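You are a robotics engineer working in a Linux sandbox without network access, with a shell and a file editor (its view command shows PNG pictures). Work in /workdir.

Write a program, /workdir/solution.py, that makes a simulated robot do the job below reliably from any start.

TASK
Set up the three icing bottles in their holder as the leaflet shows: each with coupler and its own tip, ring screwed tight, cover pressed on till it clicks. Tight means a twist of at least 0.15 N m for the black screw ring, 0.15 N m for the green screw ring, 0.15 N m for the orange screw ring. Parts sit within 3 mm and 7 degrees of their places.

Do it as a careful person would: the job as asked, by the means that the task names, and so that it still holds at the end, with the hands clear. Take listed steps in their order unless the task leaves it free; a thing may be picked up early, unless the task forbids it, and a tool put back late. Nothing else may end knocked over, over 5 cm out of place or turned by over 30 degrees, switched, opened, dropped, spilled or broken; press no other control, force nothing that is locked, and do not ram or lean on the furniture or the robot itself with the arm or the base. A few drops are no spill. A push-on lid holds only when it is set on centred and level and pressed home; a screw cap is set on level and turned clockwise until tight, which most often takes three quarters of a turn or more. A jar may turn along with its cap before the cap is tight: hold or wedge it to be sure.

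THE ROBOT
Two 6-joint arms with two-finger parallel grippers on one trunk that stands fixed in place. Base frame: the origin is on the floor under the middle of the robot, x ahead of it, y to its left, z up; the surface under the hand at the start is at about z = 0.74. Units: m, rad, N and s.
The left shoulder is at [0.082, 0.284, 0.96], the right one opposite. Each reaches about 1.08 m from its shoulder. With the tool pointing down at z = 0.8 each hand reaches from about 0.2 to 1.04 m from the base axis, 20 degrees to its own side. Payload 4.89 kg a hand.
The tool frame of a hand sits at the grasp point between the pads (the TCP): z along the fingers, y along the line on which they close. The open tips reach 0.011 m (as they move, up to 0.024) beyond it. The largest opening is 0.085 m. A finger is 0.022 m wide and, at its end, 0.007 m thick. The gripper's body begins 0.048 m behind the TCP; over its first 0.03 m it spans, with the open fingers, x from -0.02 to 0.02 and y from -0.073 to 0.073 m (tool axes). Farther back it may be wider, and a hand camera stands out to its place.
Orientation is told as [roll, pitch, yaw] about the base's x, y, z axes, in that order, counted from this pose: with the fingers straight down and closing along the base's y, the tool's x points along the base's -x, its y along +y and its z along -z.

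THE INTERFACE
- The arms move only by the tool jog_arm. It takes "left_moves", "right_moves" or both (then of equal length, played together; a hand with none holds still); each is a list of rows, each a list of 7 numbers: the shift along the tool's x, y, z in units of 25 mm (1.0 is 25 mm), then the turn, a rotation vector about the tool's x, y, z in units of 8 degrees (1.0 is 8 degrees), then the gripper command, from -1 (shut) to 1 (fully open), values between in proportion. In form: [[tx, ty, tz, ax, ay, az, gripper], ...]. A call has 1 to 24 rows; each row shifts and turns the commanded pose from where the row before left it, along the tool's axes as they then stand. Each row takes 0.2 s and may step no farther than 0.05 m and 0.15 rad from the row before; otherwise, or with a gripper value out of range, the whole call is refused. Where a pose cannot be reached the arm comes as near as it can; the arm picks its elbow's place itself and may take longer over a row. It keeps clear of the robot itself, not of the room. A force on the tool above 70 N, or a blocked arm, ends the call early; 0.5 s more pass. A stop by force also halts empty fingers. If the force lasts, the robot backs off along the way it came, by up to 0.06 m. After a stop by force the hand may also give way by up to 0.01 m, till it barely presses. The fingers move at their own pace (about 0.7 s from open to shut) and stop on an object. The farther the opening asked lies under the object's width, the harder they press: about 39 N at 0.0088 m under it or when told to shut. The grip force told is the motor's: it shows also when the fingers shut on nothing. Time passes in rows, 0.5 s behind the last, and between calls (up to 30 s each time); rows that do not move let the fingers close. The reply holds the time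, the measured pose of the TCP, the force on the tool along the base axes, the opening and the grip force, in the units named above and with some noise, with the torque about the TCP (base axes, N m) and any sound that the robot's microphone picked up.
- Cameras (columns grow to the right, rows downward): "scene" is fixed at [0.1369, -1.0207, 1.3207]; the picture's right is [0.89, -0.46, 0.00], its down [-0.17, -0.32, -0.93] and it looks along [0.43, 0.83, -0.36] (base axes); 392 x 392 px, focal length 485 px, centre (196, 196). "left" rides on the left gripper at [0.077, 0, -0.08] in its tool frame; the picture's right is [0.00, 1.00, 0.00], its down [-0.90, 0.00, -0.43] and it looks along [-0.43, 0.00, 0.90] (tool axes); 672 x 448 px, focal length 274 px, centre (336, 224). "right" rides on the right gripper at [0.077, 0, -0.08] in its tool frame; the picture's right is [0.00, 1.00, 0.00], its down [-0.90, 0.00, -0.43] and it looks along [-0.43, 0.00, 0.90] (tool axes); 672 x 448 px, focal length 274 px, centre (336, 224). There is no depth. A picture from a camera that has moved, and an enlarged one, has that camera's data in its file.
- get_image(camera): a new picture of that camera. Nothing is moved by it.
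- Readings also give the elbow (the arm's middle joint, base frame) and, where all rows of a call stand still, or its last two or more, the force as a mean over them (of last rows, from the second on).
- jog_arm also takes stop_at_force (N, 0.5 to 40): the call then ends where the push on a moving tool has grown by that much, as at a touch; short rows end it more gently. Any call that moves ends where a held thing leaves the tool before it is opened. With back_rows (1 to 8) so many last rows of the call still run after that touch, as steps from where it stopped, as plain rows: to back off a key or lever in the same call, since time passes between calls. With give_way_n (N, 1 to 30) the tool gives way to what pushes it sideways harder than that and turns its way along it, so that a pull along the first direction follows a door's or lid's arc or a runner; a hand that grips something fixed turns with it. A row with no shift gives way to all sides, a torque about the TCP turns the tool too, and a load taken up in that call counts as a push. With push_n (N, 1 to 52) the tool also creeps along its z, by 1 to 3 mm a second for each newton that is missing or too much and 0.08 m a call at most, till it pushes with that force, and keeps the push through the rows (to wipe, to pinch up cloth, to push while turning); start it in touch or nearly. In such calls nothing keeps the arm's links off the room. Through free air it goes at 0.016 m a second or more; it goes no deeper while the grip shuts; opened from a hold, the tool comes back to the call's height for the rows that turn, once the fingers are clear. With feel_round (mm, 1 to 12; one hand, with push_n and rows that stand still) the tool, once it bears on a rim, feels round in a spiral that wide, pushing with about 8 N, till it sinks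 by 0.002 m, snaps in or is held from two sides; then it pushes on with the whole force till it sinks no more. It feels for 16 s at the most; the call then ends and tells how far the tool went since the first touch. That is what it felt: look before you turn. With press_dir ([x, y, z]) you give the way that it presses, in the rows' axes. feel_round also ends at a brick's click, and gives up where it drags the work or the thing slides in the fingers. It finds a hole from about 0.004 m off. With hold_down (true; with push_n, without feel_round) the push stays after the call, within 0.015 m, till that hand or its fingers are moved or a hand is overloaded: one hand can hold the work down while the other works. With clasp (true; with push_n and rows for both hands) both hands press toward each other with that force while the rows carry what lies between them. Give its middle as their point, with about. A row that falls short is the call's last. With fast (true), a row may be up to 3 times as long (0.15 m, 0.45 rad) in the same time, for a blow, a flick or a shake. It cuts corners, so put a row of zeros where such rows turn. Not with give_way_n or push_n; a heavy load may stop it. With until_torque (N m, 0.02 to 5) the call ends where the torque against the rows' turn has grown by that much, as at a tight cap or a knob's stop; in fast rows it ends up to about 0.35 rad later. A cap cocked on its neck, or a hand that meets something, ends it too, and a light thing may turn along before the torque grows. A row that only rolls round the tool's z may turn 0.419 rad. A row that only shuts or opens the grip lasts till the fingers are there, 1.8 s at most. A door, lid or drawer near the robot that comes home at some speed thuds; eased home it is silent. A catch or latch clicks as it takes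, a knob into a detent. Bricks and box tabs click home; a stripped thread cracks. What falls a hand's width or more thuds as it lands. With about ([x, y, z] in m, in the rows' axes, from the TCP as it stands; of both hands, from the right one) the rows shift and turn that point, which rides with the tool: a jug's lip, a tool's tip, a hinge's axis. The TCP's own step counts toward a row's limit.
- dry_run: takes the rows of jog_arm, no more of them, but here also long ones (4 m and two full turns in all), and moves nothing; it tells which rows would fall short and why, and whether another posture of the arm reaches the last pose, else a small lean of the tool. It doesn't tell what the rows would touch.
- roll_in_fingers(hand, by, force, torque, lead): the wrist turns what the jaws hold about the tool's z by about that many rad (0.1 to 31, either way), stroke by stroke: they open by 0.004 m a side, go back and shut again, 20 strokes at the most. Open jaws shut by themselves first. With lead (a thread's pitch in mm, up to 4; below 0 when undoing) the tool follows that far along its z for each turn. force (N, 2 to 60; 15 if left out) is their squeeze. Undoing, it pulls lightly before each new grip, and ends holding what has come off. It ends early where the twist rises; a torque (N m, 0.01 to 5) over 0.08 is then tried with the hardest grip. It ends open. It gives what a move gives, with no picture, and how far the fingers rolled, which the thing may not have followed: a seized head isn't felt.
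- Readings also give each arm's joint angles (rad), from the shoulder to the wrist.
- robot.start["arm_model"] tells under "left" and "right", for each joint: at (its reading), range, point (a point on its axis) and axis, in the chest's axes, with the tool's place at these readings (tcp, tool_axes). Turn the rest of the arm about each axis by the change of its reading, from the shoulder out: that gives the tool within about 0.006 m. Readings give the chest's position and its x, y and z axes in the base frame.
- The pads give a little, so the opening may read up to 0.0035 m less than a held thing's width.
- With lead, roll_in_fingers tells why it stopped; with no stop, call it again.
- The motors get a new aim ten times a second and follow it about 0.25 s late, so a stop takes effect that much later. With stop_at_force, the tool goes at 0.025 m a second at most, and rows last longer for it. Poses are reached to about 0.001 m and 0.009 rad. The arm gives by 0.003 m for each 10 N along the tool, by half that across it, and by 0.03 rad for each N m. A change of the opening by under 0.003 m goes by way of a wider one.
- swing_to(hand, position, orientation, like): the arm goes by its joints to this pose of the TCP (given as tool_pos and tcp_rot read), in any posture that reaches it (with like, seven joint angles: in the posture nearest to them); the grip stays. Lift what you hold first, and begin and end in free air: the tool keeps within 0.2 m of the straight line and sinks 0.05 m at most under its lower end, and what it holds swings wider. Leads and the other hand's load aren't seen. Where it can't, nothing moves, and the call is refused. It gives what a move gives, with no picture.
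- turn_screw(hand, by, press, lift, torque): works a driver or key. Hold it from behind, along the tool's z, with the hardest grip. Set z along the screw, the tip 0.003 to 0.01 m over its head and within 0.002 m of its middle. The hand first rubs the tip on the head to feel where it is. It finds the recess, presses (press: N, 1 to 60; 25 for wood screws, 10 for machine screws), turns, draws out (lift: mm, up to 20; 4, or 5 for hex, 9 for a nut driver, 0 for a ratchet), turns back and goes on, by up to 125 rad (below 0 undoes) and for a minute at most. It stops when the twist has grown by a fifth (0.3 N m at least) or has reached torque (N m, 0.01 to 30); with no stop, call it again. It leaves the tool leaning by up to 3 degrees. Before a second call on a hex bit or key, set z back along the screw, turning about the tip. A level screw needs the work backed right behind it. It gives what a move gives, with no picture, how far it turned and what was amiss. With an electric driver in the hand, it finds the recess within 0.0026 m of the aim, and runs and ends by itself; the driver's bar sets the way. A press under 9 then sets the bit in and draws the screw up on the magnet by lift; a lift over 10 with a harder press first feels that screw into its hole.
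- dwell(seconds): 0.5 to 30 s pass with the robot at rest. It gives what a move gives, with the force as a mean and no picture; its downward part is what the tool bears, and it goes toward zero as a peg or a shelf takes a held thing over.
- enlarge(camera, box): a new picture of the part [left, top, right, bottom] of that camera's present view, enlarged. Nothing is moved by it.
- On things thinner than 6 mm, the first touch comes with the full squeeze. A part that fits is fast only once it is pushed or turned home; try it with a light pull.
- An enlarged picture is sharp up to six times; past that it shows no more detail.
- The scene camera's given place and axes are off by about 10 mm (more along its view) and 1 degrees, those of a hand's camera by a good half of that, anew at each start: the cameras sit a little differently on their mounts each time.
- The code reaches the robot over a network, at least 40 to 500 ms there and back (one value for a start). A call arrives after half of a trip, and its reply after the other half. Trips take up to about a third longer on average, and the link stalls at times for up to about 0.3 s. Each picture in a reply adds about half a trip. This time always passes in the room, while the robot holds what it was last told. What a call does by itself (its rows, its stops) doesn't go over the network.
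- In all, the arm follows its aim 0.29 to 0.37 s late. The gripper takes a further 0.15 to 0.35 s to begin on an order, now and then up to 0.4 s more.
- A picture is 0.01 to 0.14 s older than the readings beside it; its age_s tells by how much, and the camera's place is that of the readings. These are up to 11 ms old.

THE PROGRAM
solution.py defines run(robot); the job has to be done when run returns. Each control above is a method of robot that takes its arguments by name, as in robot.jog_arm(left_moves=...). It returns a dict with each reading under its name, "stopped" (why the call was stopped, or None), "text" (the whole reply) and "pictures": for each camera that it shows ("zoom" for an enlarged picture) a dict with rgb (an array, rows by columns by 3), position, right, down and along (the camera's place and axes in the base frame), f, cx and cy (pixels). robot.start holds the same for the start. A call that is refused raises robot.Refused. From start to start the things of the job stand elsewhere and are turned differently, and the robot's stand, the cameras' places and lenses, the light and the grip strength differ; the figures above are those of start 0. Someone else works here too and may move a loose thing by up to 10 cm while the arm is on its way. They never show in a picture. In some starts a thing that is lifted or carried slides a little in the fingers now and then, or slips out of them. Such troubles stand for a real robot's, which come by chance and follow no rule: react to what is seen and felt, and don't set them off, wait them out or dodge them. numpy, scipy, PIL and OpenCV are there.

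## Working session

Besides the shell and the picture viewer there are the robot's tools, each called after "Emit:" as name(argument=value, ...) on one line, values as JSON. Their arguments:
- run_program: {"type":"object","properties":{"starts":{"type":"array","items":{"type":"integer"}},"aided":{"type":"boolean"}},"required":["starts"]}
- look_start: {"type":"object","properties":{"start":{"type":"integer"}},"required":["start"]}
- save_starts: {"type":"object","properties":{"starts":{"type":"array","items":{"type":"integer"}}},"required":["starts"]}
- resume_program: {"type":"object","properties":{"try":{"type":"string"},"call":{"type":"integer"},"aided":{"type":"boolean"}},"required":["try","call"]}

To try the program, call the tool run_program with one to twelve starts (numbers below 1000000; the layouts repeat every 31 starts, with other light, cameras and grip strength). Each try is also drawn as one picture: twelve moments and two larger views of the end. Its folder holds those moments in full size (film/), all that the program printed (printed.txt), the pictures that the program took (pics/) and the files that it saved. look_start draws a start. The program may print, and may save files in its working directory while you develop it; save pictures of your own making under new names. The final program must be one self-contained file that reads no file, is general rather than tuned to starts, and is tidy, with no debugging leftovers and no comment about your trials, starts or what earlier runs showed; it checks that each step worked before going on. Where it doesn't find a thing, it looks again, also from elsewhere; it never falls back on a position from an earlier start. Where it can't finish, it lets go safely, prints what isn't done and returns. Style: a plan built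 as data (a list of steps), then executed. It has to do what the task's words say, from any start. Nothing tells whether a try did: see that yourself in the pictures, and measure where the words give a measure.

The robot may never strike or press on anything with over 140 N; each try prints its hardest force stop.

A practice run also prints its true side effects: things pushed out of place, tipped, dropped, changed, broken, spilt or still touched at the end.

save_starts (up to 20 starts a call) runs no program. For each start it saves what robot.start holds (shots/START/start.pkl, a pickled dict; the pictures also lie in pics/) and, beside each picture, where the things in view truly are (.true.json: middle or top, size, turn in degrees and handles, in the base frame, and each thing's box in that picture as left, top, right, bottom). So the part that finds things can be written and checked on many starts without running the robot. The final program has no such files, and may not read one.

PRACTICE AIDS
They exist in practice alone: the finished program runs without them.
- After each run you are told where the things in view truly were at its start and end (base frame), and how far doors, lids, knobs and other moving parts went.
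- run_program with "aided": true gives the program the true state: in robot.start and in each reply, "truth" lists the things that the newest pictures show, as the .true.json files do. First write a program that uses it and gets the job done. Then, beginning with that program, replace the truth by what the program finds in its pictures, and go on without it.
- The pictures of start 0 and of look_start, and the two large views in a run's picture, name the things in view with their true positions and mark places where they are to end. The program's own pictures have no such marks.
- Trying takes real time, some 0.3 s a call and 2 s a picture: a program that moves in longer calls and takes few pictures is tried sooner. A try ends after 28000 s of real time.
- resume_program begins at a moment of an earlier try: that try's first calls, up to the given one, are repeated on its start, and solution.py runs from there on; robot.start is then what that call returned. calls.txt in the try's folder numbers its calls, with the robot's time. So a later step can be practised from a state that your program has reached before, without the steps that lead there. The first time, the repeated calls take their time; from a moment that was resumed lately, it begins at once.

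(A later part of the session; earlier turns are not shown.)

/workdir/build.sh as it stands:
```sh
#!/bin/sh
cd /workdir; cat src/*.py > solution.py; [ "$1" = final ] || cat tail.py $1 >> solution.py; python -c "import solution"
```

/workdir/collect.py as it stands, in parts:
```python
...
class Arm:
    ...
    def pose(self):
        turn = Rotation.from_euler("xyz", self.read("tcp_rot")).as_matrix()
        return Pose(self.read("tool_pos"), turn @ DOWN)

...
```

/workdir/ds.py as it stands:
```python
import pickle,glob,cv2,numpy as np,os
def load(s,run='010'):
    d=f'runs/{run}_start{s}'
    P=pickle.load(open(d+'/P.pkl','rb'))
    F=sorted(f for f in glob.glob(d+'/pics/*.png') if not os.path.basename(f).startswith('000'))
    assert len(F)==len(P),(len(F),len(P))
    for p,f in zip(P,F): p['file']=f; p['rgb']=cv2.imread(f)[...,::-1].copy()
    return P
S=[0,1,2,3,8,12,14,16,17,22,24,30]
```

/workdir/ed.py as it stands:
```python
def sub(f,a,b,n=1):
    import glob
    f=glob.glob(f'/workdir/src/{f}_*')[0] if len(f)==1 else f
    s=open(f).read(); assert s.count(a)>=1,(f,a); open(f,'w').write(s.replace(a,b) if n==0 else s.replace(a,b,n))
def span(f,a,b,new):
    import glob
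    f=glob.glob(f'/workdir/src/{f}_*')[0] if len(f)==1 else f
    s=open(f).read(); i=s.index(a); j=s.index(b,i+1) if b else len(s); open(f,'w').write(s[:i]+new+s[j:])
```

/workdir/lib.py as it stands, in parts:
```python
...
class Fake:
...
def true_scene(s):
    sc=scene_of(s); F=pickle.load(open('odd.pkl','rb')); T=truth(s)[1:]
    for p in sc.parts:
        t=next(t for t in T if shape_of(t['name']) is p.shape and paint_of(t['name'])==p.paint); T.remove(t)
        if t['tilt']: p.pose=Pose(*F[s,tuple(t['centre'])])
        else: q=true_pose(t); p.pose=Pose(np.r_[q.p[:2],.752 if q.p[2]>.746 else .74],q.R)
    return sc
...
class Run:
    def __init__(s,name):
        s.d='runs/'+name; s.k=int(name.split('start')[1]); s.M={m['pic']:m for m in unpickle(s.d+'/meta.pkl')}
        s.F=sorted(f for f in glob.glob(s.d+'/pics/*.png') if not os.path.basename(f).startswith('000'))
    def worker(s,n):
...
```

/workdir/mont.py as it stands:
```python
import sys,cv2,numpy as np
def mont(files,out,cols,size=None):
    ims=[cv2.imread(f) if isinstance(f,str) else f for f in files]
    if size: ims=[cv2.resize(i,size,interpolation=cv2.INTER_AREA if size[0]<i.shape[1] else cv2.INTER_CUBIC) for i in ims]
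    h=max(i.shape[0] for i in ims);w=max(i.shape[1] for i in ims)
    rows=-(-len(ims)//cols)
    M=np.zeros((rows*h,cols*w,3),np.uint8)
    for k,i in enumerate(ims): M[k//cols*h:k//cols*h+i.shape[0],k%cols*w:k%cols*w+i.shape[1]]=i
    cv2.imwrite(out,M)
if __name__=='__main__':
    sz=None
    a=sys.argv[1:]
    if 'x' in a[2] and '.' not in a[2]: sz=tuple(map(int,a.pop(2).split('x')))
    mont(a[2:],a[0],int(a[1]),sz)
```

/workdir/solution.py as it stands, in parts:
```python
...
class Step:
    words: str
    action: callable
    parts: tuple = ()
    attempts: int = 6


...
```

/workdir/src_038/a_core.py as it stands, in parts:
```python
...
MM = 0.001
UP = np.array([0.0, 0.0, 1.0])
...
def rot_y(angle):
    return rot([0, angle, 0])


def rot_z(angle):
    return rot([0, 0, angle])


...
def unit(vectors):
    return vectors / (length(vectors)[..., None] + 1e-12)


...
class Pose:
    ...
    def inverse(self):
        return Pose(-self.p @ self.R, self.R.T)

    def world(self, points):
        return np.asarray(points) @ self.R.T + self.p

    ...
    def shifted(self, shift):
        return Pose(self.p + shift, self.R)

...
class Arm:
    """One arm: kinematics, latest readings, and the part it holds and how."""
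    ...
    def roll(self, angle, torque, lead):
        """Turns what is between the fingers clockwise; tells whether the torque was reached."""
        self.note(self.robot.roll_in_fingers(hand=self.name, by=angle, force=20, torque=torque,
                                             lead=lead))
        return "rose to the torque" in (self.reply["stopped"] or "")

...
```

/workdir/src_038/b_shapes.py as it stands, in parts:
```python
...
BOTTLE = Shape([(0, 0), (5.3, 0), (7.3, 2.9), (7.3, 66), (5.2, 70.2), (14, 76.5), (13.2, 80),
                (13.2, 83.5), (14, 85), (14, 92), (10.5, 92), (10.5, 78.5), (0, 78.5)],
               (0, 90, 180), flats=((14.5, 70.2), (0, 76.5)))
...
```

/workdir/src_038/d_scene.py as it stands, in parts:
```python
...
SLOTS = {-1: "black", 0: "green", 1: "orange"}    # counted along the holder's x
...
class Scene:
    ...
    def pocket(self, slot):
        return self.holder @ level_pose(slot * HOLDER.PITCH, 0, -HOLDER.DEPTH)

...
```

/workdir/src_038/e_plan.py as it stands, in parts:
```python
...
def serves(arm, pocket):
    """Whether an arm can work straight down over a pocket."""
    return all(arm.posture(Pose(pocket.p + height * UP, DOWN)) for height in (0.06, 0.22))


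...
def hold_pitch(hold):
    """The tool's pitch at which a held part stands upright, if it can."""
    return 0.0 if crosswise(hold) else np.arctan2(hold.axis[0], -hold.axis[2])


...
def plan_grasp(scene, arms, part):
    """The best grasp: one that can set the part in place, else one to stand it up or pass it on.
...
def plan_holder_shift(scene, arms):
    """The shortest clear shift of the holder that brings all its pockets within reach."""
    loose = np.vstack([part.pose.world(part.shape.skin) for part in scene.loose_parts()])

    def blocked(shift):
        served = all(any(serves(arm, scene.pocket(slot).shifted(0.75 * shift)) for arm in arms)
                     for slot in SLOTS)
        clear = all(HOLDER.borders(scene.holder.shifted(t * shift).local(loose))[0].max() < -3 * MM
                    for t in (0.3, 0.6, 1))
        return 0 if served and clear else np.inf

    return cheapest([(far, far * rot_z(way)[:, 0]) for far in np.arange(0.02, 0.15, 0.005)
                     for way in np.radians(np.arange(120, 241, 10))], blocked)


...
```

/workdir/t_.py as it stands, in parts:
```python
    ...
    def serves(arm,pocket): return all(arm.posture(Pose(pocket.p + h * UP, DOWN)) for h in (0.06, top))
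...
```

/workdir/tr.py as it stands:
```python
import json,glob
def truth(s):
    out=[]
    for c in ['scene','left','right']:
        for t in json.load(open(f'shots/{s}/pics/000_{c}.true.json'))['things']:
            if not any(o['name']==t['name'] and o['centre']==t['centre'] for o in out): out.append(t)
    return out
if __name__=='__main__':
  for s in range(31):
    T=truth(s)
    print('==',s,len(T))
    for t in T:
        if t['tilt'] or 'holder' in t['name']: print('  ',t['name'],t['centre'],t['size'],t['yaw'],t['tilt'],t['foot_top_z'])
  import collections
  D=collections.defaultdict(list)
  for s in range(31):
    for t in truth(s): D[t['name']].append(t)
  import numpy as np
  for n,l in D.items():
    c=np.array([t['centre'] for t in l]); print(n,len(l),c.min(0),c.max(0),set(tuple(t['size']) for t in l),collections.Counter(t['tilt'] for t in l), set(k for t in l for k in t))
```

```bash
cd /workdir && cat > e_.py <<'E'
from ed import *
sub('e','for height in (0.06, 0.22))','for height in (0.06, 0.195))')
sub('e','''        served = all(any(serves(arm, scene.pocket(slot).shifted(0.75 * shift)) for arm in arms)
                     for slot in SLOTS)
''','''        short = shift - 6 * MM * unit(shift)
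        served = all(any(serves(arm, scene.pocket(slot).shifted(short)) for arm in arms)
                     for slot in SLOTS)
''')
sub('e','np.arange(0.02, 0.15, 0.005)','np.arange(0.02, 0.15, 0.002)')
E
python e_.py; python t_plan.py 2 24 30; cat runs/038_start126/printed.txt; grep -n "" runs/038_start126/calls.txt | sed -n 1,12p; wc -l runs/038_start126/calls.txt; ls runs/038_start126
```

```text
== 2 ['', '', 'r']
  pull left [ 0.1  -0.03 -1.  ] [-36.37  21.     0.  ] ['l', 'l', 'r']
  orange bottle  l tilt 0 hold 0 lean 0 gap 30.0 open 60 [ 0.    0.   10.14] -> tilt 0 drop 0.3 3 3 2s
  coupler for th l tilt 125 hold 125 lean 12 gap 14.6 open 43 [ 0.   0.  20.5] -> tilt 62 drop 0.6 3 3 2s
  coupler for th l tilt 62 hold 25 lean 37 gap 19.3 open 43 [-0.  -0.  20.5] -> tilt 0 drop 0.3 3 3 1s
  green ring     l tilt 31 hold 0 lean 31 gap 5.4 open 53 [-0.   -0.   18.15] direct 3 3 0s
  black cover    r tilt 0 hold 0 lean 0 gap 29.9 open 46 [ 0.    0.   18.74] -> tilt 0 drop 0.3 3 3 2s
  green cover    r tilt 107 hold -55 lean 52 gap 8.6 open 46 [ 4.1   0.   21.61] -> tilt 7 drop 0.3 3 3 2s
== 24 ['l', 'lr', 'lr']
  green bottle   l tilt 90 hold 40 lean 50 gap 30.0 open 72 [ 0.   -0.   10.14] -> tilt 0 drop 0.3 3 3 2s
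  silver round t r tilt 0 hold 0 lean 0 gap 11.0 open 37 [ 0.    0.   21.42] -> tilt 0 drop 0.3 3 3 1s
  green ring     l tilt 26 hold -0 lean 26 gap 5.9 open 53 [-0.    0.   18.15] direct 3 3 0s
  orange cover   r tilt 0 hold -10 lean 10 gap 11.5 open 46 [ 0.87  0.   23.67] -> tilt 0 drop 0.3 3 3 2s
== 30 ['lr', 'lr', 'lr']
  green bottle   l tilt 90 hold -110 lean 20 gap 30.0 open 60 [-0.    0.   10.14] -> tilt 90 drop 0.3 3 3 2s
  green bottle   l tilt 90 hold -45 lean 45 gap 30.0 open 60 [-0.   -0.   10.14] -> tilt 0 drop 0.3 3 3 2s
  coupler for th l tilt 0 hold -5 lean 5 gap 18.0 open 43 [-0.   0.  20.5] -> tilt 0 drop 0.3 3 3 2s
  black ring     r tilt 33 hold 0 lean 33 gap 5.9 open 53 [ 0.    0.   18.15] direct 3 3 0s
  green ring     r tilt 33 hold 0 lean 33 gap 5.3 open 53 [ 0.    0.   18.15] direct 3 3 0s
  orange ring    r tilt 28 hold -35 lean 17 gap 8.1 open 53 [ 0.    0.   18.15] -> tilt 7 drop 1.1 3 3 1s
fit the orange bottle: the orange bottle did not come up
fit the orange bottle: the fingers have no room at the orange bottle
fit the orange bottle: the fingers have no room at the orange bottle
fit the orange bottle: the orange bottle did not come up
fit the green cover: the arm was stopped on its way
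All three bottles are set up.
1:1 3.1 s jog_arm
2:2 6.6 s jog_arm
3:3 8.9 s jog_arm
4:4 8.9 s get_image
5:5 11.2 s jog_arm
6:6 11.3 s get_image
7:7 13.0 s jog_arm
8:8 13.0 s get_image
9:9 16.6 s jog_arm
10:10 18.8 s jog_arm
11:11 18.9 s get_image
12:12 21.2 s jog_arm
878 runs/038_start126/calls.txt
calls.txt
film
film.png
pics
printed.txt
solution.py
```

```bash
cd /workdir && cat > t_.py <<'E'
from lib import *
from multiprocessing import Pool
sc=true_scene(2); r=Fake(2); arms=[Arm(r,n) for n in ('left','right')]
p=next(p for p in sc.parts if p.name=='orange bottle'); print(p.pose.p, sc.board, sc.leaflet.p)
def f(a):
    x,y,yaw,roll=a
    R=rot_z(yaw)@rot_y(np.pi/2)@rot_z(roll); q=Pose(np.array([x,y,0.])-R@BOTTLE.middle,R)
    q=q.shifted(UP*(.74-q.world(BOTTLE.points)[:,2].min())); p.pose=q
    g=plan_grasp(sc,arms,p)
    return a,g and (round(180-np.degrees(g.tool.tilt)),round(np.degrees(hold_pitch(g.tool.inverse()@q))))
A=[(x,.44,yaw,roll) for x in (.96,1.0,1.03,1.06) for yaw in (0.2,1.0,1.8,3.3) for roll in (0,np.pi/4)]
with Pool(os.cpu_count()) as P:
    for a,g in P.map(f,A): print(np.round(a,2),g)
E
nproc; time python t_.py
```

```text
2
[0.94 0.44 0.75] [0.78 0.06 0.75] [1.05 0.09 0.75]
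[0.96 0.44 0.2  0.  ] (0, -90)
[0.96 0.44 0.2  0.79] (0, -90)
[0.96 0.44 1.   0.  ] (10, -100)
[0.96 0.44 1.   0.79] (0, -90)
[0.96 0.44 1.8  0.  ] (60, -30)
[0.96 0.44 1.8  0.79] (35, 55)
[0.96 0.44 3.3  0.  ] (40, 50)
[0.96 0.44 3.3  0.79] (40, 50)
[1.   0.44 0.2  0.  ] (10, -100)
[1.   0.44 0.2  0.79] (10, -100)
[1.   0.44 1.   0.  ] (15, -105)
[1.   0.44 1.   0.79] (15, -105)
[1.   0.44 1.8  0.  ] None
[1.   0.44 1.8  0.79] None
[1.   0.44 3.3  0.  ] (40, 50)
[1.   0.44 3.3  0.79] (40, 50)
[1.03 0.44 0.2  0.  ] (20, -110)
[1.03 0.44 0.2  0.79] (20, -110)
[1.03 0.44 1.   0.  ] (30, -120)
[1.03 0.44 1.   0.79] (30, -120)
[1.03 0.44 1.8  0.  ] None
[1.03 0.44 1.8  0.79] None
[1.03 0.44 3.3  0.  ] (40, 50)
[1.03 0.44 3.3  0.79] (40, 50)
[1.06 0.44 0.2  0.  ] (25, -115)
[1.06 0.44 0.2  0.79] (25, -115)
[1.06 0.44 1.   0.  ] (45, 135)
[1.06 0.44 1.   0.79] (45, 135)
[1.06 0.44 1.8  0.  ] None
[1.06 0.44 1.8  0.79] None
[1.06 0.44 3.3  0.  ] (40, 50)
[1.06 0.44 3.3  0.79] (40, 50)
real	0m28.649s
user	0m55.383s
sys	0m0.145s
```

```bash
cd /workdir && cat > e_.py <<'E'
from ed import *
sub('f','attempts: int = 6','attempts: int = 9')
E
python e_.py; (python t_plan.py 0 1 3 8 12 > /tmp/p1.txt 2>&1 &  python t_plan.py 14 16 17 22 > /tmp/p2.txt 2>&1; wait); cat /tmp/p1.txt /tmp/p2.txt | grep -E "==|NO|None|Error"; ./build.sh final; awk 'length>100' src/*.py; diff solution.py solution_038.py
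```

```text
== 0 ['l', 'lr', 'lr']
== 1 ['lr', 'lr', 'lr']
== 3 ['lr', 'lr', 'lr']
== 8 ['lr', 'lr', 'lr']
== 12 ['lr', 'lr', 'lr']
== 14 ['lr', 'lr', 'lr']
== 16 ['lr', 'lr', 'l']
== 17 ['l', 'lr', 'lr']
== 22 ['lr', 'lr', 'lr']
1274c1274
<     return all(arm.posture(Pose(pocket.p + height * UP, DOWN)) for height in (0.06, 0.195))
---
>     return all(arm.posture(Pose(pocket.p + height * UP, DOWN)) for height in (0.06, 0.22))
1469,1470c1469
<         short = shift - 6 * MM * unit(shift)
<         served = all(any(serves(arm, scene.pocket(slot).shifted(short)) for arm in arms)
---
>         served = all(any(serves(arm, scene.pocket(slot).shifted(0.75 * shift)) for arm in arms)
1476c1475
<     return cheapest([(far, far * rot_z(way)[:, 0]) for far in np.arange(0.02, 0.15, 0.002)
---
>     return cheapest([(far, far * rot_z(way)[:, 0]) for far in np.arange(0.02, 0.15, 0.005)
1863c1862
<     attempts: int = 9
---
>     attempts: int = 6
```

Emit:
run_program(starts=[157,148,154,138,155,141,130,131,133,140], aided=false)

```text
start 157: the program ran to its end; ended at 1723 s after 793 calls; force stops 0; side effects: none; picture: runs/039_start157/film.png
truly, at the start (base frame, m): bottle holder middle [0.889, 0.021, 0.768], turned -105.0 degrees; black icing bottle middle [0.937, 0.224, 0.798], turned 176.0 degrees; tip coupler middle [0.791, 0.317, 0.763], turned -155.0 degrees; silver round tip middle [0.689, 0.149, 0.769], turned -140.0 degrees; green icing bottle middle [0.661, 0.377, 0.798], turned -83.0 degrees; tip coupler middle [0.748, 0.209, 0.763], turned -4.0 degrees; gold grass tip middle [0.622, -0.265, 0.765], turned -63.0 degrees; orange icing bottle middle [0.944, 0.443, 0.798], turned 138.0 degrees; tip coupler middle [0.986, 0.32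, 0.75], turned 78.0 degrees; pink star tip middle [0.623, -0.217, 0.769], turned 20.0 degrees; black screw ring middle [0.648, 0.078, 0.763], turned -80.0 degrees; black tip cover middle [0.777, -0.197, 0.769], turned -78.0 degrees; green screw ring middle [0.605, 0.015, 0.759], turned -14.0 degrees; green tip cover middle [0.769, -0.418, 0.753], turned 40.0 degrees; orange screw ring middle [0.898, -0.16, 0.763], turned 132.0 degrees; orange tip cover middle [0.823, -0.278, 0.769], turned -166.0 degrees
truly, at the end (base frame, m): bottle holder middle [0.854, 0.042, 0.768], turned -106.0 degrees; black icing bottle middle [0.876, 0.123, 0.806], turned 166.0 degrees; green icing bottle middle [0.854, 0.042, 0.806], turned -105.0 degrees; gold grass tip middle [0.854, 0.042, 0.867], turned -158.0 degrees; orange icing bottle middle [0.832, -0.038, 0.806], turned 164.0 degrees; pink star tip middle [0.831, -0.038, 0.871], turned -8.0 degrees; black screw ring middle [0.876, 0.123, 0.853], turned -97.0 degrees; black tip cover middle [0.876, 0.123, 0.875], turned -81.0 degrees; green screw ring middle [0.854, 0.042, 0.853], turned -23.0 degrees; green tip cover middle [0.854, 0.042, 0.875], turned -69.0 degrees; orange screw ring middle [0.832, -0.038, 0.853], turned 107.0 degrees; orange tip cover middle [0.832, -0.038, 0.875], turned -168.0 degrees
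fit the pink star tip: the pink star tip has moved
All three bottles are set up.

start 148: the program ran to its end; ended at 1640 s after 759 calls; force stops 0; side effects: none; picture: runs/039_start148/film.png
truly, at the start (base frame, m): bottle holder middle [0.78, 0.058, 0.768], turned -90.0 degrees; black icing bottle middle [0.845, 0.35, 0.798], turned -82.0 degrees; tip coupler middle [0.919, 0.23, 0.763], turned 56.0 degrees; silver round tip middle [0.863, -0.354, 0.757], turned 146.0 degrees; green icing bottle middle [0.662, 0.532, 0.767], turned -179.0 degrees; tip coupler middle [0.711, 0.279, 0.763], turned 35.0 degrees; gold grass tip middle [0.701, 0.123, 0.765], turned 140.0 degrees; orange icing bottle middle [0.756, 0.39, 0.798], turned -23.0 degrees; tip coupler middle [0.648, 0.395, 0.763], turned 176.0 degrees; pink star tip middle [0.883, 0.153, 0.769], turned 161.0 degrees; black screw ring middle [0.865, -0.008, 0.763], turned -83.0 degrees; black tip cover middle [0.717, -0.152, 0.769], turned -149.0 degrees; green screw ring middle [0.602, 0.015, 0.758], turned -125.0 degrees; green tip cover middle [0.738, -0.323, 0.769], turned -136.0 degrees; orange screw ring middle [0.686, -0.064, 0.763], turned -7.0 degrees; orange tip cover middle [0.927, -0.05, 0.769], turned -30.0 degrees
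truly, at the end (base frame, m): bottle holder middle [0.78, 0.058, 0.768], turned -90.0 degrees; black icing bottle middle [0.78, 0.142, 0.806], turned -89.0 degrees; silver round tip middle [0.78, 0.142, 0.871], turned 70.0 degrees; green icing bottle middle [0.78, 0.058, 0.806], turned -180.0 degrees; gold grass tip middle [0.78, 0.058, 0.867], turned 127.0 degrees; orange icing bottle middle [0.78, -0.026, 0.806], turned 1.0 degrees; pink star tip middle [0.78, -0.026, 0.871], turned -172.0 degrees; black screw ring middle [0.78, 0.142, 0.853], turned -83.0 degrees; black tip cover middle [0.78, 0.142, 0.875], turned -147.0 degrees; green screw ring middle [0.78, 0.058, 0.853], turned -140.0 degrees; green tip cover middle [0.78, 0.058, 0.875], turned -141.0 degrees; orange screw ring middle [0.78, -0.026, 0.853], turned -23.0 degrees; orange tip cover middle [0.78, -0.026, 0.875], turned -1.0 degrees
All three bottles are set up.

start 154: the program ran to its end; ended at 1706 s after 820 calls; force stops 0; side effects: none; picture: runs/039_start154/film.png
truly, at the start (base frame, m): bottle holder middle [0.742, -0.002, 0.768], turned -94.0 degrees; black icing bottle middle [0.814, 0.29, 0.798], turned -149.0 degrees; tip coupler middle [0.918, 0.063, 0.763], turned 169.0 degrees; silver round tip middle [0.693, -0.325, 0.769], turned 146.0 degrees; green icing bottle middle [1.034, 0.296, 0.762], turned 24.0 degrees; tip coupler middle [0.589, 0.072, 0.751], turned -93.0 degrees; gold grass tip middle [0.781, -0.356, 0.765], turned -9.0 degrees; orange icing bottle middle [0.657, 0.341, 0.798], turned 114.0 degrees; tip coupler middle [0.768, 0.39, 0.763], turned 173.0 degrees; pink star tip middle [0.92, -0.268, 0.769], turned -6.0 degrees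; black screw ring middle [0.606, -0.304, 0.759], turned -16.0 degrees; black tip cover middle [0.769, -0.262, 0.769], turned -113.0 degrees; green screw ring middle [0.605, -0.15, 0.759], turned 161.0 degrees; green tip cover middle [0.861, -0.073, 0.769], turned 174.0 degrees; orange screw ring middle [0.957, -0.157, 0.758], turned -76.0 degrees; orange tip cover middle [0.892, -0.132, 0.769], turned 158.0 degrees
truly, at the end (base frame, m): bottle holder middle [0.742, -0.002, 0.768], turned -94.0 degrees; black icing bottle middle [0.747, 0.082, 0.806], turned 177.0 degrees; tip coupler middle [0.747, 0.082, 0.855], turned 115.0 degrees; silver round tip middle [0.748, 0.082, 0.871], turned 143.0 degrees; green icing bottle middle [0.742, -0.002, 0.806], turned -2.0 degrees; tip coupler middle [0.743, -0.002, 0.855], turned -94.0 degrees; gold grass tip middle [0.743, -0.002, 0.867], turned -74.0 degrees; orange icing bottle middle [0.736, -0.086, 0.806], turned 88.0 degrees; tip coupler middle [0.737, -0.086, 0.855], turned 171.0 degrees; pink star tip middle [0.736, -0.086, 0.871], turned -8.0 degrees; black screw ring middle [0.747, 0.082, 0.853], turned -28.0 degrees; black tip cover middle [0.747, 0.082, 0.875], turned -89.0 degrees; green screw ring middle [0.742, -0.002, 0.853], turned 154.0 degrees; green tip cover middle [0.742, -0.002, 0.875], turned -157.0 degrees; orange screw ring middle [0.736, -0.086, 0.853], turned -88.0 degrees; orange tip cover middle [0.736, -0.086, 0.875], turned 161.0 degrees
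fit the green bottle: the green bottle did not come up
fit the gold grass tip: the arm was stopped on its way
fit the gold grass tip: the arm was stopped on its way
All three bottles are set up.

start 138: the program ran to its end; ended at 1616 s after 732 calls; force stops 0; side effects: none; picture: runs/039_start138/film.png
truly, at the start (base frame, m): bottle holder middle [0.609, -0.032, 0.768], turned 105.0 degrees; black icing bottle middle [0.74, 0.408, 0.762], turned 90.0 degrees; tip coupler middle [0.909, 0.24, 0.753], turned 30.0 degrees; silver round tip middle [0.887, -0.001, 0.769], turned -44.0 degrees; green icing bottle middle [0.652, 0.217, 0.798], turned -21.0 degrees; tip coupler middle [0.551, 0.269, 0.753], turned 156.0 degrees; gold grass tip middle [0.76, -0.04, 0.765], turned 106.0 degrees; orange icing bottle middle [0.758, 0.059, 0.798], turned -55.0 degrees; tip coupler middle [0.594, 0.161, 0.763], turned -112.0 degrees; pink star tip middle [0.757, -0.453, 0.757], turned -176.0 degrees; black screw ring middle [0.775, -0.327, 0.763], turned -16.0 degrees; black tip cover middle [0.567, -0.222, 0.769], turned 170.0 degrees; green screw ring middle [0.856, -0.16, 0.763], turned 175.0 degrees; green tip cover middle [0.843, -0.427, 0.769], turned -147.0 degrees; orange screw ring middle [0.731, -0.142, 0.763], turned -35.0 degrees; orange tip cover middle [0.66, -0.239, 0.769], turned -109.0 degrees
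truly, at the end (base frame, m): bottle holder middle [0.609, -0.032, 0.768], turned 105.0 degrees; black icing bottle middle [0.63, -0.113, 0.806], turned -77.0 degrees; tip coupler middle [0.588, 0.05, 0.855], turned -118.0 degrees; silver round tip middle [0.63, -0.113, 0.871], turned -62.0 degrees; green icing bottle middle [0.609, -0.032, 0.806], turned 16.0 degrees; tip coupler middle [0.609, -0.032, 0.855], turned 145.0 degrees; gold grass tip middle [0.609, -0.032, 0.867], turned 112.0 degrees; orange icing bottle middle [0.588, 0.05, 0.806], turned -74.0 degrees; tip coupler middle [0.63, -0.113, 0.855], turned -118.0 degrees; pink star tip middle [0.588, 0.05, 0.871], turned 91.0 degrees; black screw ring middle [0.63, -0.113, 0.853], turned -90.0 degrees; black tip cover middle [0.63, -0.113, 0.875], turned -130.0 degrees; green screw ring middle [0.609, -0.032, 0.853], turned 163.0 degrees; green tip cover middle [0.609, -0.032, 0.875], turned -148.0 degrees; orange screw ring middle [0.588, 0.05, 0.853], turned -65.0 degrees; orange tip cover middle [0.588, 0.05, 0.875], turned -106.0 degrees
fit the black ring: the black ring has moved
All three bottles are set up.

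start 155: the program ran to its end; ended at 1726 s after 726 calls; force stops 0; side effects: none; picture: runs/039_start155/film.png
truly, at the start (base frame, m): bottle holder middle [0.758, 0.044, 0.768], turned -88.0 degrees; black icing bottle middle [0.796, 0.518, 0.762], turned -114.0 degrees; tip coupler middle [0.611, -0.056, 0.763], turned 37.0 degrees; silver round tip middle [0.642, -0.246, 0.769], turned 180.0 degrees; green icing bottle middle [0.59, 0.218, 0.798], turned 17.0 degrees; tip coupler middle [0.72, 0.351, 0.763], turned 85.0 degrees; gold grass tip middle [0.82, -0.306, 0.765], turned -97.0 degrees; orange icing bottle middle [0.797, 0.355, 0.798], turned 110.0 degrees; tip coupler middle [0.885, 0.097, 0.763], turned -179.0 degrees; pink star tip middle [0.75, -0.246, 0.769], turned -21.0 degrees; black screw ring middle [0.609, -0.194, 0.763], turned 157.0 degrees; black tip cover middle [0.548, -0.172, 0.757], turned 45.0 degrees; green screw ring middle [0.707, -0.327, 0.763], turned -161.0 degrees; green tip cover middle [0.953, -0.088, 0.757], turned -14.0 degrees; orange screw ring middle [0.591, 0.01, 0.763], turned 61.0 degrees; orange tip cover middle [0.87, -0.321, 0.769], turned 119.0 degrees
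truly, at the end (base frame, m): bottle holder middle [0.758, 0.044, 0.768], turned -88.0 degrees; black icing bottle middle [0.755, 0.128, 0.806], turned 92.0 degrees; green icing bottle middle [0.758, 0.044, 0.806], turned 4.0 degrees; gold grass tip middle [0.758, 0.044, 0.867], turned -20.0 degrees; orange icing bottle middle [0.761, -0.04, 0.806], turned 92.0 degrees; pink star tip middle [0.762, -0.04, 0.871], turned -25.0 degrees; black screw ring middle [0.755, 0.128, 0.853], turned 140.0 degrees; black tip cover middle [0.755, 0.128, 0.875], turned 43.0 degrees; green screw ring middle [0.758, 0.044, 0.853], turned -171.0 degrees; green tip cover middle [0.758, 0.044, 0.875], turned 14.0 degrees; orange screw ring middle [0.761, -0.04, 0.853], turned 47.0 degrees; orange tip cover middle [0.761, -0.04, 0.875], turned 115.0 degrees
All three bottles are set up.

start 141: the program ran to its end; ended at 1599 s after 728 calls; force stops 0; side effects: none; picture: runs/039_start141/film.png
truly, at the start (base frame, m): bottle holder middle [0.756, 0.054, 0.768], turned -90.0 degrees; black icing bottle middle [0.938, 0.182, 0.777], turned -104.0 degrees; tip coupler middle [0.815, 0.255, 0.763], turned 34.0 degrees; silver round tip middle [0.855, -0.049, 0.769], turned 127.0 degrees; green icing bottle middle [0.727, 0.23, 0.798], turned -83.0 degrees; tip coupler middle [0.847, 0.051, 0.763], turned -109.0 degrees; gold grass tip middle [0.83, -0.177, 0.765], turned -106.0 degrees; orange icing bottle middle [0.844, 0.446, 0.798], turned 25.0 degrees; tip coupler middle [0.592, 0.153, 0.763], turned -1.0 degrees; pink star tip middle [0.641, 0.019, 0.769], turned -7.0 degrees; black screw ring middle [0.568, -0.17, 0.763], turned 57.0 degrees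; black tip cover middle [0.792, -0.116, 0.769], turned 172.0 degrees; green screw ring middle [0.639, -0.271, 0.763], turned -169.0 degrees; green tip cover middle [0.672, -0.063, 0.769], turned 92.0 degrees; orange screw ring middle [0.715, -0.248, 0.763], turned 165.0 degrees; orange tip cover middle [0.882, -0.102, 0.769], turned 34.0 degrees
truly, at the end (base frame, m): bottle holder middle [0.756, 0.054, 0.768], turned -90.0 degrees; black icing bottle middle [0.757, 0.138, 0.806], turned -180.0 degrees; silver round tip middle [0.756, 0.138, 0.871], turned 111.0 degrees; green icing bottle middle [0.756, 0.054, 0.806], turned -89.0 degrees; gold grass tip middle [0.755, 0.054, 0.867], turned -111.0 degrees; orange icing bottle middle [0.756, -0.03, 0.806], turned 2.0 degrees; pink star tip middle [0.756, -0.03, 0.871], turned -5.0 degrees; black screw ring middle [0.757, 0.138, 0.853], turned -24.0 degrees; black tip cover middle [0.757, 0.138, 0.875], turned 101.0 degrees; green screw ring middle [0.756, 0.054, 0.853], turned 178.0 degrees; green tip cover middle [0.756, 0.054, 0.875], turned 103.0 degrees; orange screw ring middle [0.756, -0.03, 0.853], turned 154.0 degrees; orange tip cover middle [0.756, -0.03, 0.875], turned -60.0 degrees
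All three bottles are set up.

start 130: the program ran to its end; ended at 1410 s after 641 calls; force stops 0; side effects: none; picture: runs/039_start130/film.png
truly, at the start (base frame, m): bottle holder middle [0.461, 0.09, 0.768], turned -104.0 degrees; black icing bottle middle [0.739, 0.418, 0.798], turned 18.0 degrees; tip coupler middle [0.722, 0.258, 0.763], turned -30.0 degrees; silver round tip middle [0.743, -0.025, 0.769], turned -86.0 degrees; green icing bottle middle [0.582, 0.147, 0.798], turned 32.0 degrees; tip coupler middle [0.668, 0.257, 0.763], turned 116.0 degrees; gold grass tip middle [0.431, -0.086, 0.765], turned 51.0 degrees; orange icing bottle middle [0.486, 0.397, 0.798], turned 125.0 degrees; tip coupler middle [0.593, 0.064, 0.763], turned -71.0 degrees; pink star tip middle [0.699, -0.316, 0.769], turned -31.0 degrees; black screw ring middle [0.445, -0.343, 0.759], turned 107.0 degrees; black tip cover middle [0.616, -0.309, 0.769], turned 159.0 degrees; green screw ring middle [0.624, -0.057, 0.763], turned 132.0 degrees; green tip cover middle [0.502, -0.324, 0.769], turned 88.0 degrees; orange screw ring middle [0.701, -0.116, 0.763], turned -154.0 degrees; orange tip cover middle [0.641, 0.005, 0.769], turned -105.0 degrees
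truly, at the end (base frame, m): bottle holder middle [0.461, 0.09, 0.768], turned -104.0 degrees; black icing bottle middle [0.481, 0.172, 0.806], turned -12.0 degrees; green icing bottle middle [0.461, 0.09, 0.806], turned -14.0 degrees; orange icing bottle middle [0.441, 0.008, 0.806], turned 77.0 degrees; pink star tip middle [0.44, 0.008, 0.871], turned 59.0 degrees; black screw ring middle [0.481, 0.172, 0.853], turned 13.0 degrees; black tip cover middle [0.481, 0.172, 0.875], turned 69.0 degrees; green screw ring middle [0.461, 0.09, 0.853], turned 96.0 degrees; green tip cover middle [0.461, 0.09, 0.875], turned 86.0 degrees; orange screw ring middle [0.441, 0.008, 0.853], turned -173.0 degrees; orange tip cover middle [0.441, 0.008, 0.875], turned -109.0 degrees
All three bottles are set up.

start 131: the program ran to its end; ended at 1813 s after 752 calls; force stops 0; side effects: none; picture: runs/039_start131/film.png
truly, at the start (base frame, m): bottle holder middle [0.663, 0.04, 0.768], turned 61.0 degrees; black icing bottle middle [0.528, 0.307, 0.798], turned 126.0 degrees; tip coupler middle [0.834, 0.065, 0.763], turned 32.0 degrees; silver round tip middle [0.829, -0.091, 0.769], turned 120.0 degrees; green icing bottle middle [0.565, 0.387, 0.798], turned 63.0 degrees; tip coupler middle [0.65, 0.336, 0.763], turned 135.0 degrees; gold grass tip middle [0.496, -0.04, 0.753], turned -10.0 degrees; orange icing bottle middle [0.933, 0.363, 0.762], turned 107.0 degrees; tip coupler middle [0.87, 0.232, 0.751], turned 156.0 degrees; pink star tip middle [0.557, -0.186, 0.769], turned -52.0 degrees; black screw ring middle [0.73, -0.27, 0.763], turned 171.0 degrees; black tip cover middle [0.493, -0.189, 0.757], turned -180.0 degrees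; green screw ring middle [0.794, -0.227, 0.763], turned 111.0 degrees; green tip cover middle [0.865, -0.241, 0.757], turned -13.0 degrees; orange screw ring middle [0.841, -0.355, 0.763], turned -111.0 degrees; orange tip cover middle [0.697, -0.186, 0.769], turned 153.0 degrees
truly, at the end (base frame, m): bottle holder middle [0.663, 0.04, 0.768], turned 61.0 degrees; black icing bottle middle [0.622, -0.034, 0.806], turned 62.0 degrees; tip coupler middle [0.703, 0.113, 0.855], turned 32.0 degrees; silver round tip middle [0.622, -0.033, 0.871], turned 110.0 degrees; green icing bottle middle [0.663, 0.04, 0.806], turned 61.0 degrees; tip coupler middle [0.622, -0.033, 0.855], turned 134.0 degrees; orange icing bottle middle [0.704, 0.114, 0.806], turned -30.0 degrees; tip coupler middle [0.663, 0.04, 0.855], turned 157.0 degrees; black screw ring middle [0.622, -0.034, 0.853], turned 158.0 degrees; black tip cover middle [0.622, -0.034, 0.875], turned -178.0 degrees; green screw ring middle [0.663, 0.04, 0.853], turned 99.0 degrees; green tip cover middle [0.663, 0.04, 0.875], turned -17.0 degrees; orange screw ring middle [0.704, 0.114, 0.853], turned 163.0 degrees; orange tip cover middle [0.704, 0.114, 0.875], turned 98.0 degrees
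fit the orange cover: the orange cover has moved
All three bottles are set up.

start 133: the program ran to its end; ended at 1626 s after 776 calls; force stops 0; side effects: none; picture: runs/039_start133/film.png
truly, at the start (base frame, m): bottle holder middle [0.736, -0.075, 0.768], turned -178.0 degrees; black icing bottle middle [0.841, 0.191, 0.798], turned -21.0 degrees; tip coupler middle [0.704, 0.255, 0.763], turned 57.0 degrees; silver round tip middle [0.635, -0.248, 0.769], turned -109.0 degrees; green icing bottle middle [0.589, 0.133, 0.798], turned -111.0 degrees; tip coupler middle [0.496, 0.243, 0.751], turned 171.0 degrees; gold grass tip middle [0.544, -0.045, 0.765], turned -75.0 degrees; orange icing bottle middle [0.691, 0.194, 0.798], turned -158.0 degrees; tip coupler middle [0.641, 0.252, 0.763], turned 80.0 degrees; pink star tip middle [0.86, 0.028, 0.757], turned 125.0 degrees; black screw ring middle [0.704, -0.416, 0.751], turned 98.0 degrees; black tip cover middle [0.91, -0.321, 0.757], turned -48.0 degrees; green screw ring middle [0.5, -0.278, 0.757], turned -54.0 degrees; green tip cover middle [0.773, -0.368, 0.769], turned 76.0 degrees; orange screw ring middle [0.544, -0.123, 0.763], turned -144.0 degrees; orange tip cover middle [0.694, -0.293, 0.769], turned -127.0 degrees
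truly, at the end (base frame, m): bottle holder middle [0.736, -0.075, 0.768], turned -178.0 degrees; black icing bottle middle [0.82, -0.072, 0.806], turned 1.0 degrees; tip coupler middle [0.821, -0.071, 0.855], turned -12.0 degrees; silver round tip middle [0.82, -0.071, 0.871], turned -110.0 degrees; green icing bottle middle [0.736, -0.074, 0.806], turned -88.0 degrees; gold grass tip middle [0.736, -0.075, 0.867], turned -78.0 degrees; orange icing bottle middle [0.652, -0.078, 0.806], turned -178.0 degrees; tip coupler middle [0.652, -0.077, 0.855], turned 76.0 degrees; pink star tip middle [0.652, -0.077, 0.871], turned 122.0 degrees; black screw ring middle [0.82, -0.072, 0.853], turned 6.0 degrees; black tip cover middle [0.82, -0.072, 0.875], turned -143.0 degrees; green screw ring middle [0.736, -0.074, 0.853], turned -76.0 degrees; green tip cover middle [0.736, -0.074, 0.875], turned 72.0 degrees; orange screw ring middle [0.652, -0.078, 0.853], turned -166.0 degrees; orange tip cover middle [0.652, -0.078, 0.875], turned -123.0 degrees
fit the coupler for the black bottle: the coupler for the black bottle has moved
All three bottles are set up.

start 140: the program ran to its end; ended at 1716 s after 832 calls; force stops 0; side effects: none; picture: runs/039_start140/film.png
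truly, at the start (base frame, m): bottle holder middle [0.695, 0.15, 0.768], turned -17.0 degrees; black icing bottle middle [0.595, 0.323, 0.798], turned -73.0 degrees; tip coupler middle [0.522, 0.556, 0.75], turned -83.0 degrees; silver round tip middle [0.474, -0.028, 0.769], turned 151.0 degrees; green icing bottle middle [0.765, 0.332, 0.798], turned 126.0 degrees; tip coupler middle [0.509, 0.274, 0.763], turned -9.0 degrees; gold grass tip middle [0.744, -0.082, 0.765], turned 81.0 degrees; orange icing bottle middle [0.524, 0.38, 0.798], turned 97.0 degrees; tip coupler middle [0.776, 0.445, 0.763], turned 13.0 degrees; pink star tip middle [0.53, -0.215, 0.769], turned -112.0 degrees; black screw ring middle [0.804, -0.13, 0.759], turned -76.0 degrees; black tip cover middle [0.687, -0.299, 0.757], turned 135.0 degrees; green screw ring middle [0.478, 0.16, 0.763], turned 119.0 degrees; green tip cover middle [0.786, -0.01, 0.769], turned 79.0 degrees; orange screw ring middle [0.617, -0.097, 0.763], turned 32.0 degrees; orange tip cover middle [0.722, 0.039, 0.769], turned 82.0 degrees
truly, at the end (base frame, m): bottle holder middle [0.695, 0.15, 0.768], turned -17.0 degrees; black icing bottle middle [0.615, 0.174, 0.806], turned -16.0 degrees; green icing bottle middle [0.695, 0.15, 0.806], turned 74.0 degrees; orange icing bottle middle [0.776, 0.126, 0.806], turned 75.0 degrees; pink star tip middle [0.776, 0.126, 0.871], turned -108.0 degrees; black screw ring middle [0.615, 0.174, 0.853], turned -78.0 degrees; black tip cover middle [0.615, 0.174, 0.875], turned 42.0 degrees; green screw ring middle [0.695, 0.15, 0.853], turned 35.0 degrees; green tip cover middle [0.695, 0.15, 0.875], turned 154.0 degrees; orange screw ring middle [0.776, 0.126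, 0.853], turned 15.0 degrees; orange tip cover middle [0.776, 0.126, 0.875], turned 71.0 degrees
fit the black bottle: the arm was stopped on its way
All three bottles are set up.
```

```bash
cd /workdir && cp solution.py solution_039.py && rm -rf src_039 && cp -r src src_039; ls runs/039_start157/film; ls runs/039_start157/pics | grep png | wc -l; ls runs/039_start157/pics | grep png | sort -n | tail -30 | tr '\n' ' '; for s in 157 148 154 138 155 141 130 131 133 140; do echo -n "$s rolls: "; grep -c roll_in runs/039_start$s/calls.txt; done
```

```text
00_0s.png
01_43s.png
02_89s.png
03_162s.png
04_258s.png
05_368s.png
06_570s.png
07_785s.png
08_989s.png
09_1197s.png
10_1506s.png
11_1723s.png
229
742_left.png 743_zoom.png 744_zoom.png 758_zoom.png 760_zoom.png 763_zoom.png 765_zoom.png 767_zoom.png 769_zoom.png 772_zoom.png 784_zoom.png 786_zoom.png 788_zoom.png 790_zoom.png 794_zoom.png 800_left.png 801_zoom.png 802_zoom.png 812_zoom.png 814_zoom.png 817_zoom.png 819_zoom.png 822_zoom.png 824_zoom.png 827_zoom.png 833_right.png 834_zoom.png 835_zoom.png 851_zoom.png 853_zoom.png 157 rolls: 9
148 rolls: 9
154 rolls: 9
138 rolls: 9
155 rolls: 9
141 rolls: 9
130 rolls: 9
131 rolls: 9
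133 rolls: 9
140 rolls: 9
```

View /workdir/runs/039_start157/film.png

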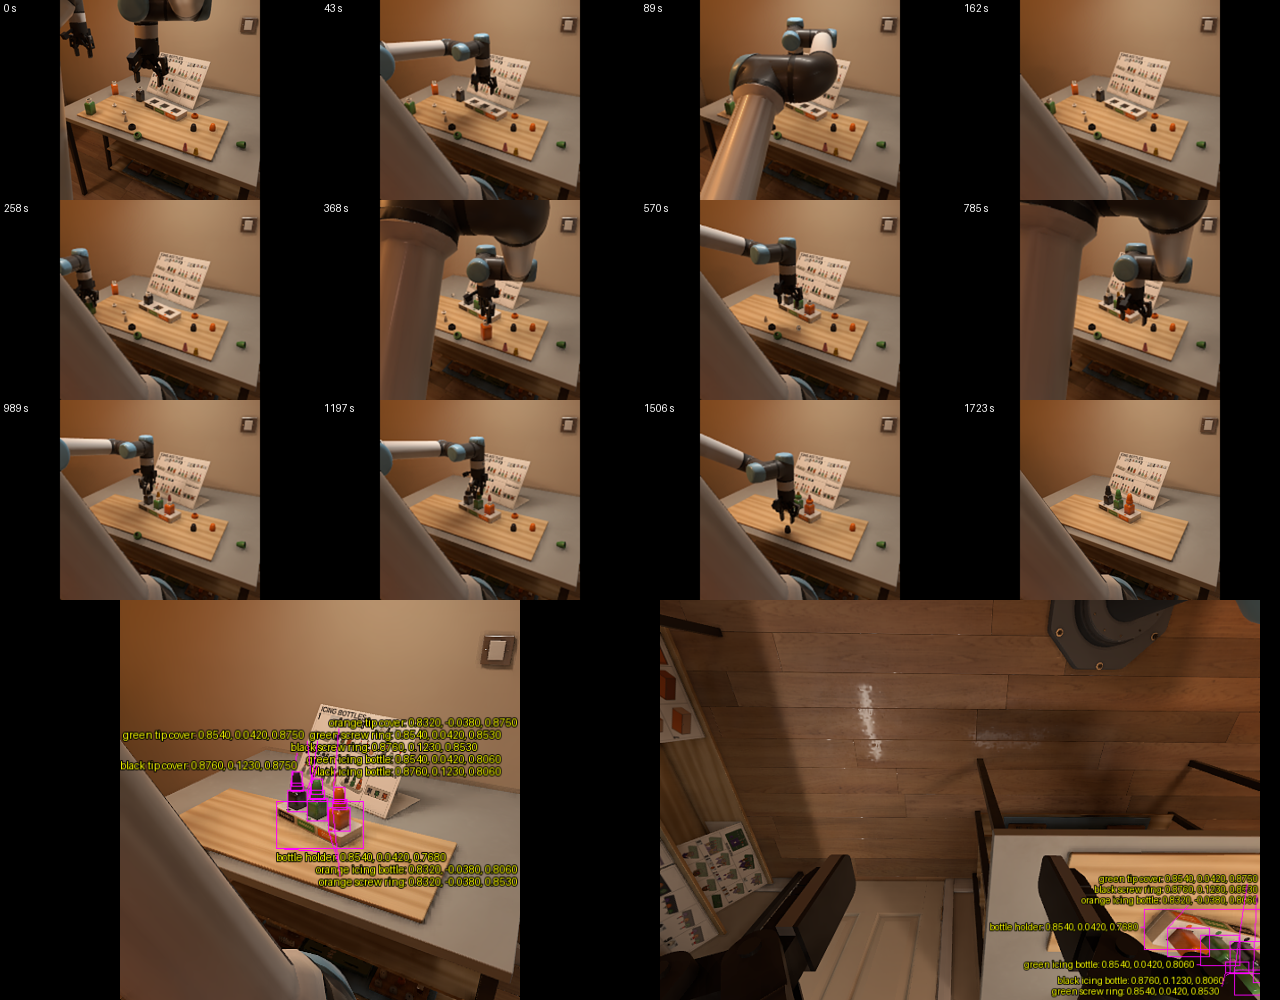

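```bash
cd /workdir && cat > t_.py <<'E'
import cv2,glob,os,numpy as np
rows=[]
for s in (157,148,154,138,155,141,130,131,133,140):
    d=f'runs/039_start{s}'; C=[l.split()[-1] for l in open(d+'/calls.txt')]
    F=sorted((f for f in glob.glob(d+'/pics/*.png') if not os.path.basename(f).startswith('000')),key=lambda f:int(os.path.basename(f).split('_')[0]))
    idx=[i for i,c in enumerate(C) if c in('get_image','enlarge')]; assert len(idx)==len(F),(len(idx),len(F))
    R=[i for i,c in enumerate(C) if c=='roll_in_fingers'][2::3]
    ims=[cv2.resize(cv2.imread(F[next(k for k,i in enumerate(idx) if i>r)]),(180,120),interpolation=cv2.INTER_AREA)[:,20:160] for r in R]
    e=cv2.imread(sorted(glob.glob(d+'/film/*.png'))[-1]); h,w=e.shape[:2]
    ims.append(cv2.resize(e[h//4:h*7//8],(200,120),interpolation=cv2.INTER_AREA))
    r=np.hstack(ims); cv2.putText(r,str(s),(2,14),0,.5,(255,255,0),1); rows.append(r)
cv2.imwrite('v/a.png',np.hstack([np.vstack(rows[:5]),np.vstack(rows[5:])]))
E
python t_.py; for s in 154 140; do echo == $s; awk '{print $1,$NF}' runs/039_start$s/calls.txt | awk '{c=$2=="jog_arm"?"j":$2=="get_image"?"G":$2=="enlarge"?"e":$2=="swing_to"?"s":"R"; printf "%s%s", ($1%50==1?"\n"$1" ":""), c}'; echo; done
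```

```text
== 154

1 jjjGjGjGjjGjGjGjjGjGjGjGjGjGjGjGjGjGjGjGjGjGjGjjjG
51 jGjGjGjGjGjGjGjGjGjGjGjGjGjGjjejejejejjejsjjjGejjs
101 jjjjjejejejejejejjejsjjjjjjjjejejejejjejsjjjjjejej
151 ejejjejsjjjjjjjjejejejejjejsjjjGejjsjjjjjejejejeje
201 jejjejsjjjGejjsssjjjjjejejejejejejjejsjjjjjjjjejej
251 ejejjejsjjjGeejjsjjjjejejejejejejjejsjjjGeejjsssss
301 ssssssssjjjjejejejejejejjejsjjjGeejjsssssssssssssj
351 jjjejejjjejejejejjejsjjjGeejjsssssssjjjjejejejejej
401 ejjejsjjjjjjejejGjGjGjGjGjejejejejjejsjjjjjjejejGj
451 GjGjGjGjejejejejjejsjjjjjjjjjejejejejjejsjjjGeejjs
501 ssjjjjejejejejejejjejsjjjGeejjsjjjjejejejejejejjej
551 sjjjGeejjsssssjjjjejejGjsjsRjsRjsRjjjejejejejejejj
601 ejsjjjGeejjsjjjjejejGjsjsRjsRjsRjjjejejejejejejjej
651 sjjjjjjjjejejejejjejsjjjGeejjsjjjjejejGjsjsRjsRjsR
701 jjjejejejejejejjejsjjjGeejjsssssssssssssjjjjejejej
751 ejejejjejsjjjGeejjsssjjjjejejejejejejjejsjjjGeejjs
801 ssssssssssssjjjjejej
== 140

1 jjjGjGjGjjGjGjGjjGjGjGjGjGjGjGjGjGjGjGjGjGjGjGjjjG
51 jGjGjGjGjGjGjGjGjGjGjGjGjGjGjjejejejejjejsjjjjjjej
101 ejGjGjGjGjGjejejejejjejsjjjjjjjjjejejejejjjejsjjjG
151 ejjsssssssjjjjsssssssssssssjjjjjsssssssssssssjjjsj
201 jjjsjjjsjjjGejjsjjjjjejejjjejejejejjejsjjjGejjssss
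251 sssssssssjjjjjejejejejejejjejsjjjGejjsjjjjjjjejeje
301 jejejejjejsjjjGeejjsssssjjjjejejejejejejjejsjjjGee
351 jjsssjjjjejejejejejejjejsjjjjjjjjejejejejjejsjjjGe
401 ejjsssssjjjjejejejejejejjjejsjjjGeejjsssssssssssss
451 jjjjejejejejejejjejsjjjGeejjsjjjjejejejejejejjjejs
501 jjjGeejjsssssssssssssjjjjejejejejejejjjjejsjjjjjjj
551 jejejejejjjjejsjjjGeejjsssssssssssssjjjjjejejGjsjs
601 RjsRjsRjjjejejejejejejjejsjjjGeejjsjjjjjejejGjsjsR
651 jsRjsRjjjejejejejejejjejsjjjGeejjsssssssssssssjjjj
701 ejejGjsjsRjsRjsRjjjejejjejejejejjejsjjjGeejjssssss
751 sssssssjjjjejejejejejejjejsjjjGeejjsssssssssssssjj
801 jjejejejejjjejsjjjGeejjsjjjjejej
```

View /workdir/v/a.png

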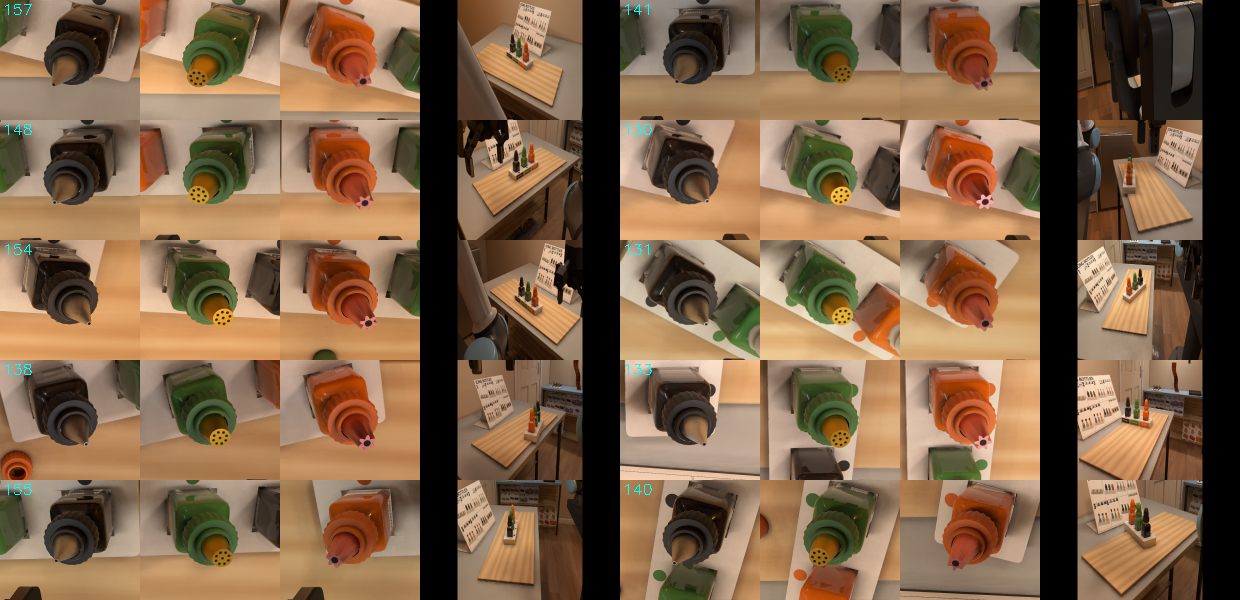

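```bash
cd /workdir && cat > t_.py <<'E'
import cv2,glob,os,numpy as np
rows=[]
for s,calls in ((154,(117,128,130,136)),(154,(405,414,422,434)),(154,(437,446,455,466)),(140,(90,99,107,119))):
    d=f'runs/039_start{s}'; C=[l.split()[-1] for l in open(d+'/calls.txt')]
    F=sorted((f for f in glob.glob(d+'/pics/*.png') if not os.path.basename(f).startswith('000')),key=lambda f:int(os.path.basename(f).split('_')[0]))
    idx=[i+1 for i,c in enumerate(C) if c in('get_image','enlarge')]
    ims=[]
    for c in calls:
        k=int(np.argmin([abs(i-c) for i in idx])); im=cv2.resize(cv2.imread(F[k]),(300,200),interpolation=cv2.INTER_AREA); cv2.putText(im,f'{s} c{idx[k]}',(2,14),0,.5,(255,255,0),1); ims.append(im)
    rows.append(np.hstack(ims))
cv2.imwrite('v/a.png',np.vstack(rows))
E
python t_.py; sed -n 116,130p runs/039_start154/calls.txt | tr '\n' ';'; echo; cmp solution.py runs/039_start154/solution.py && echo "same as tested"; grep -nE "open\(|pickle|truth|print\(|import " solution.py; python -m pyflakes solution.py 2>&1 | head
```

```text
116 232.3 s enlarge;117 236.6 s jog_arm;118 240.2 s jog_arm;119 240.2 s enlarge;120 244.0 s jog_arm;121 245.0 s swing_to;122 247.1 s jog_arm;123 248.7 s jog_arm;124 252.9 s jog_arm;125 258.2 s jog_arm;126 261.2 s jog_arm;127 262.5 s jog_arm;128 264.1 s jog_arm;129 268.3 s jog_arm;130 268.4 s enlarge;
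same as tested
2:import itertools
3:from dataclasses import dataclass, field, replace
4:from functools import cache, cached_property, lru_cache, partial, reduce
6:import cv2
7:import numpy as np
8:from scipy import ndimage
9:from scipy.spatial.transform import Rotation
1888:            print(f"{step.words}: {trouble}")
1898:        print(f"Not done: {step.words}")
1900:        print("All three bottles are set up.")
python3.13: No module named pyflakes
```

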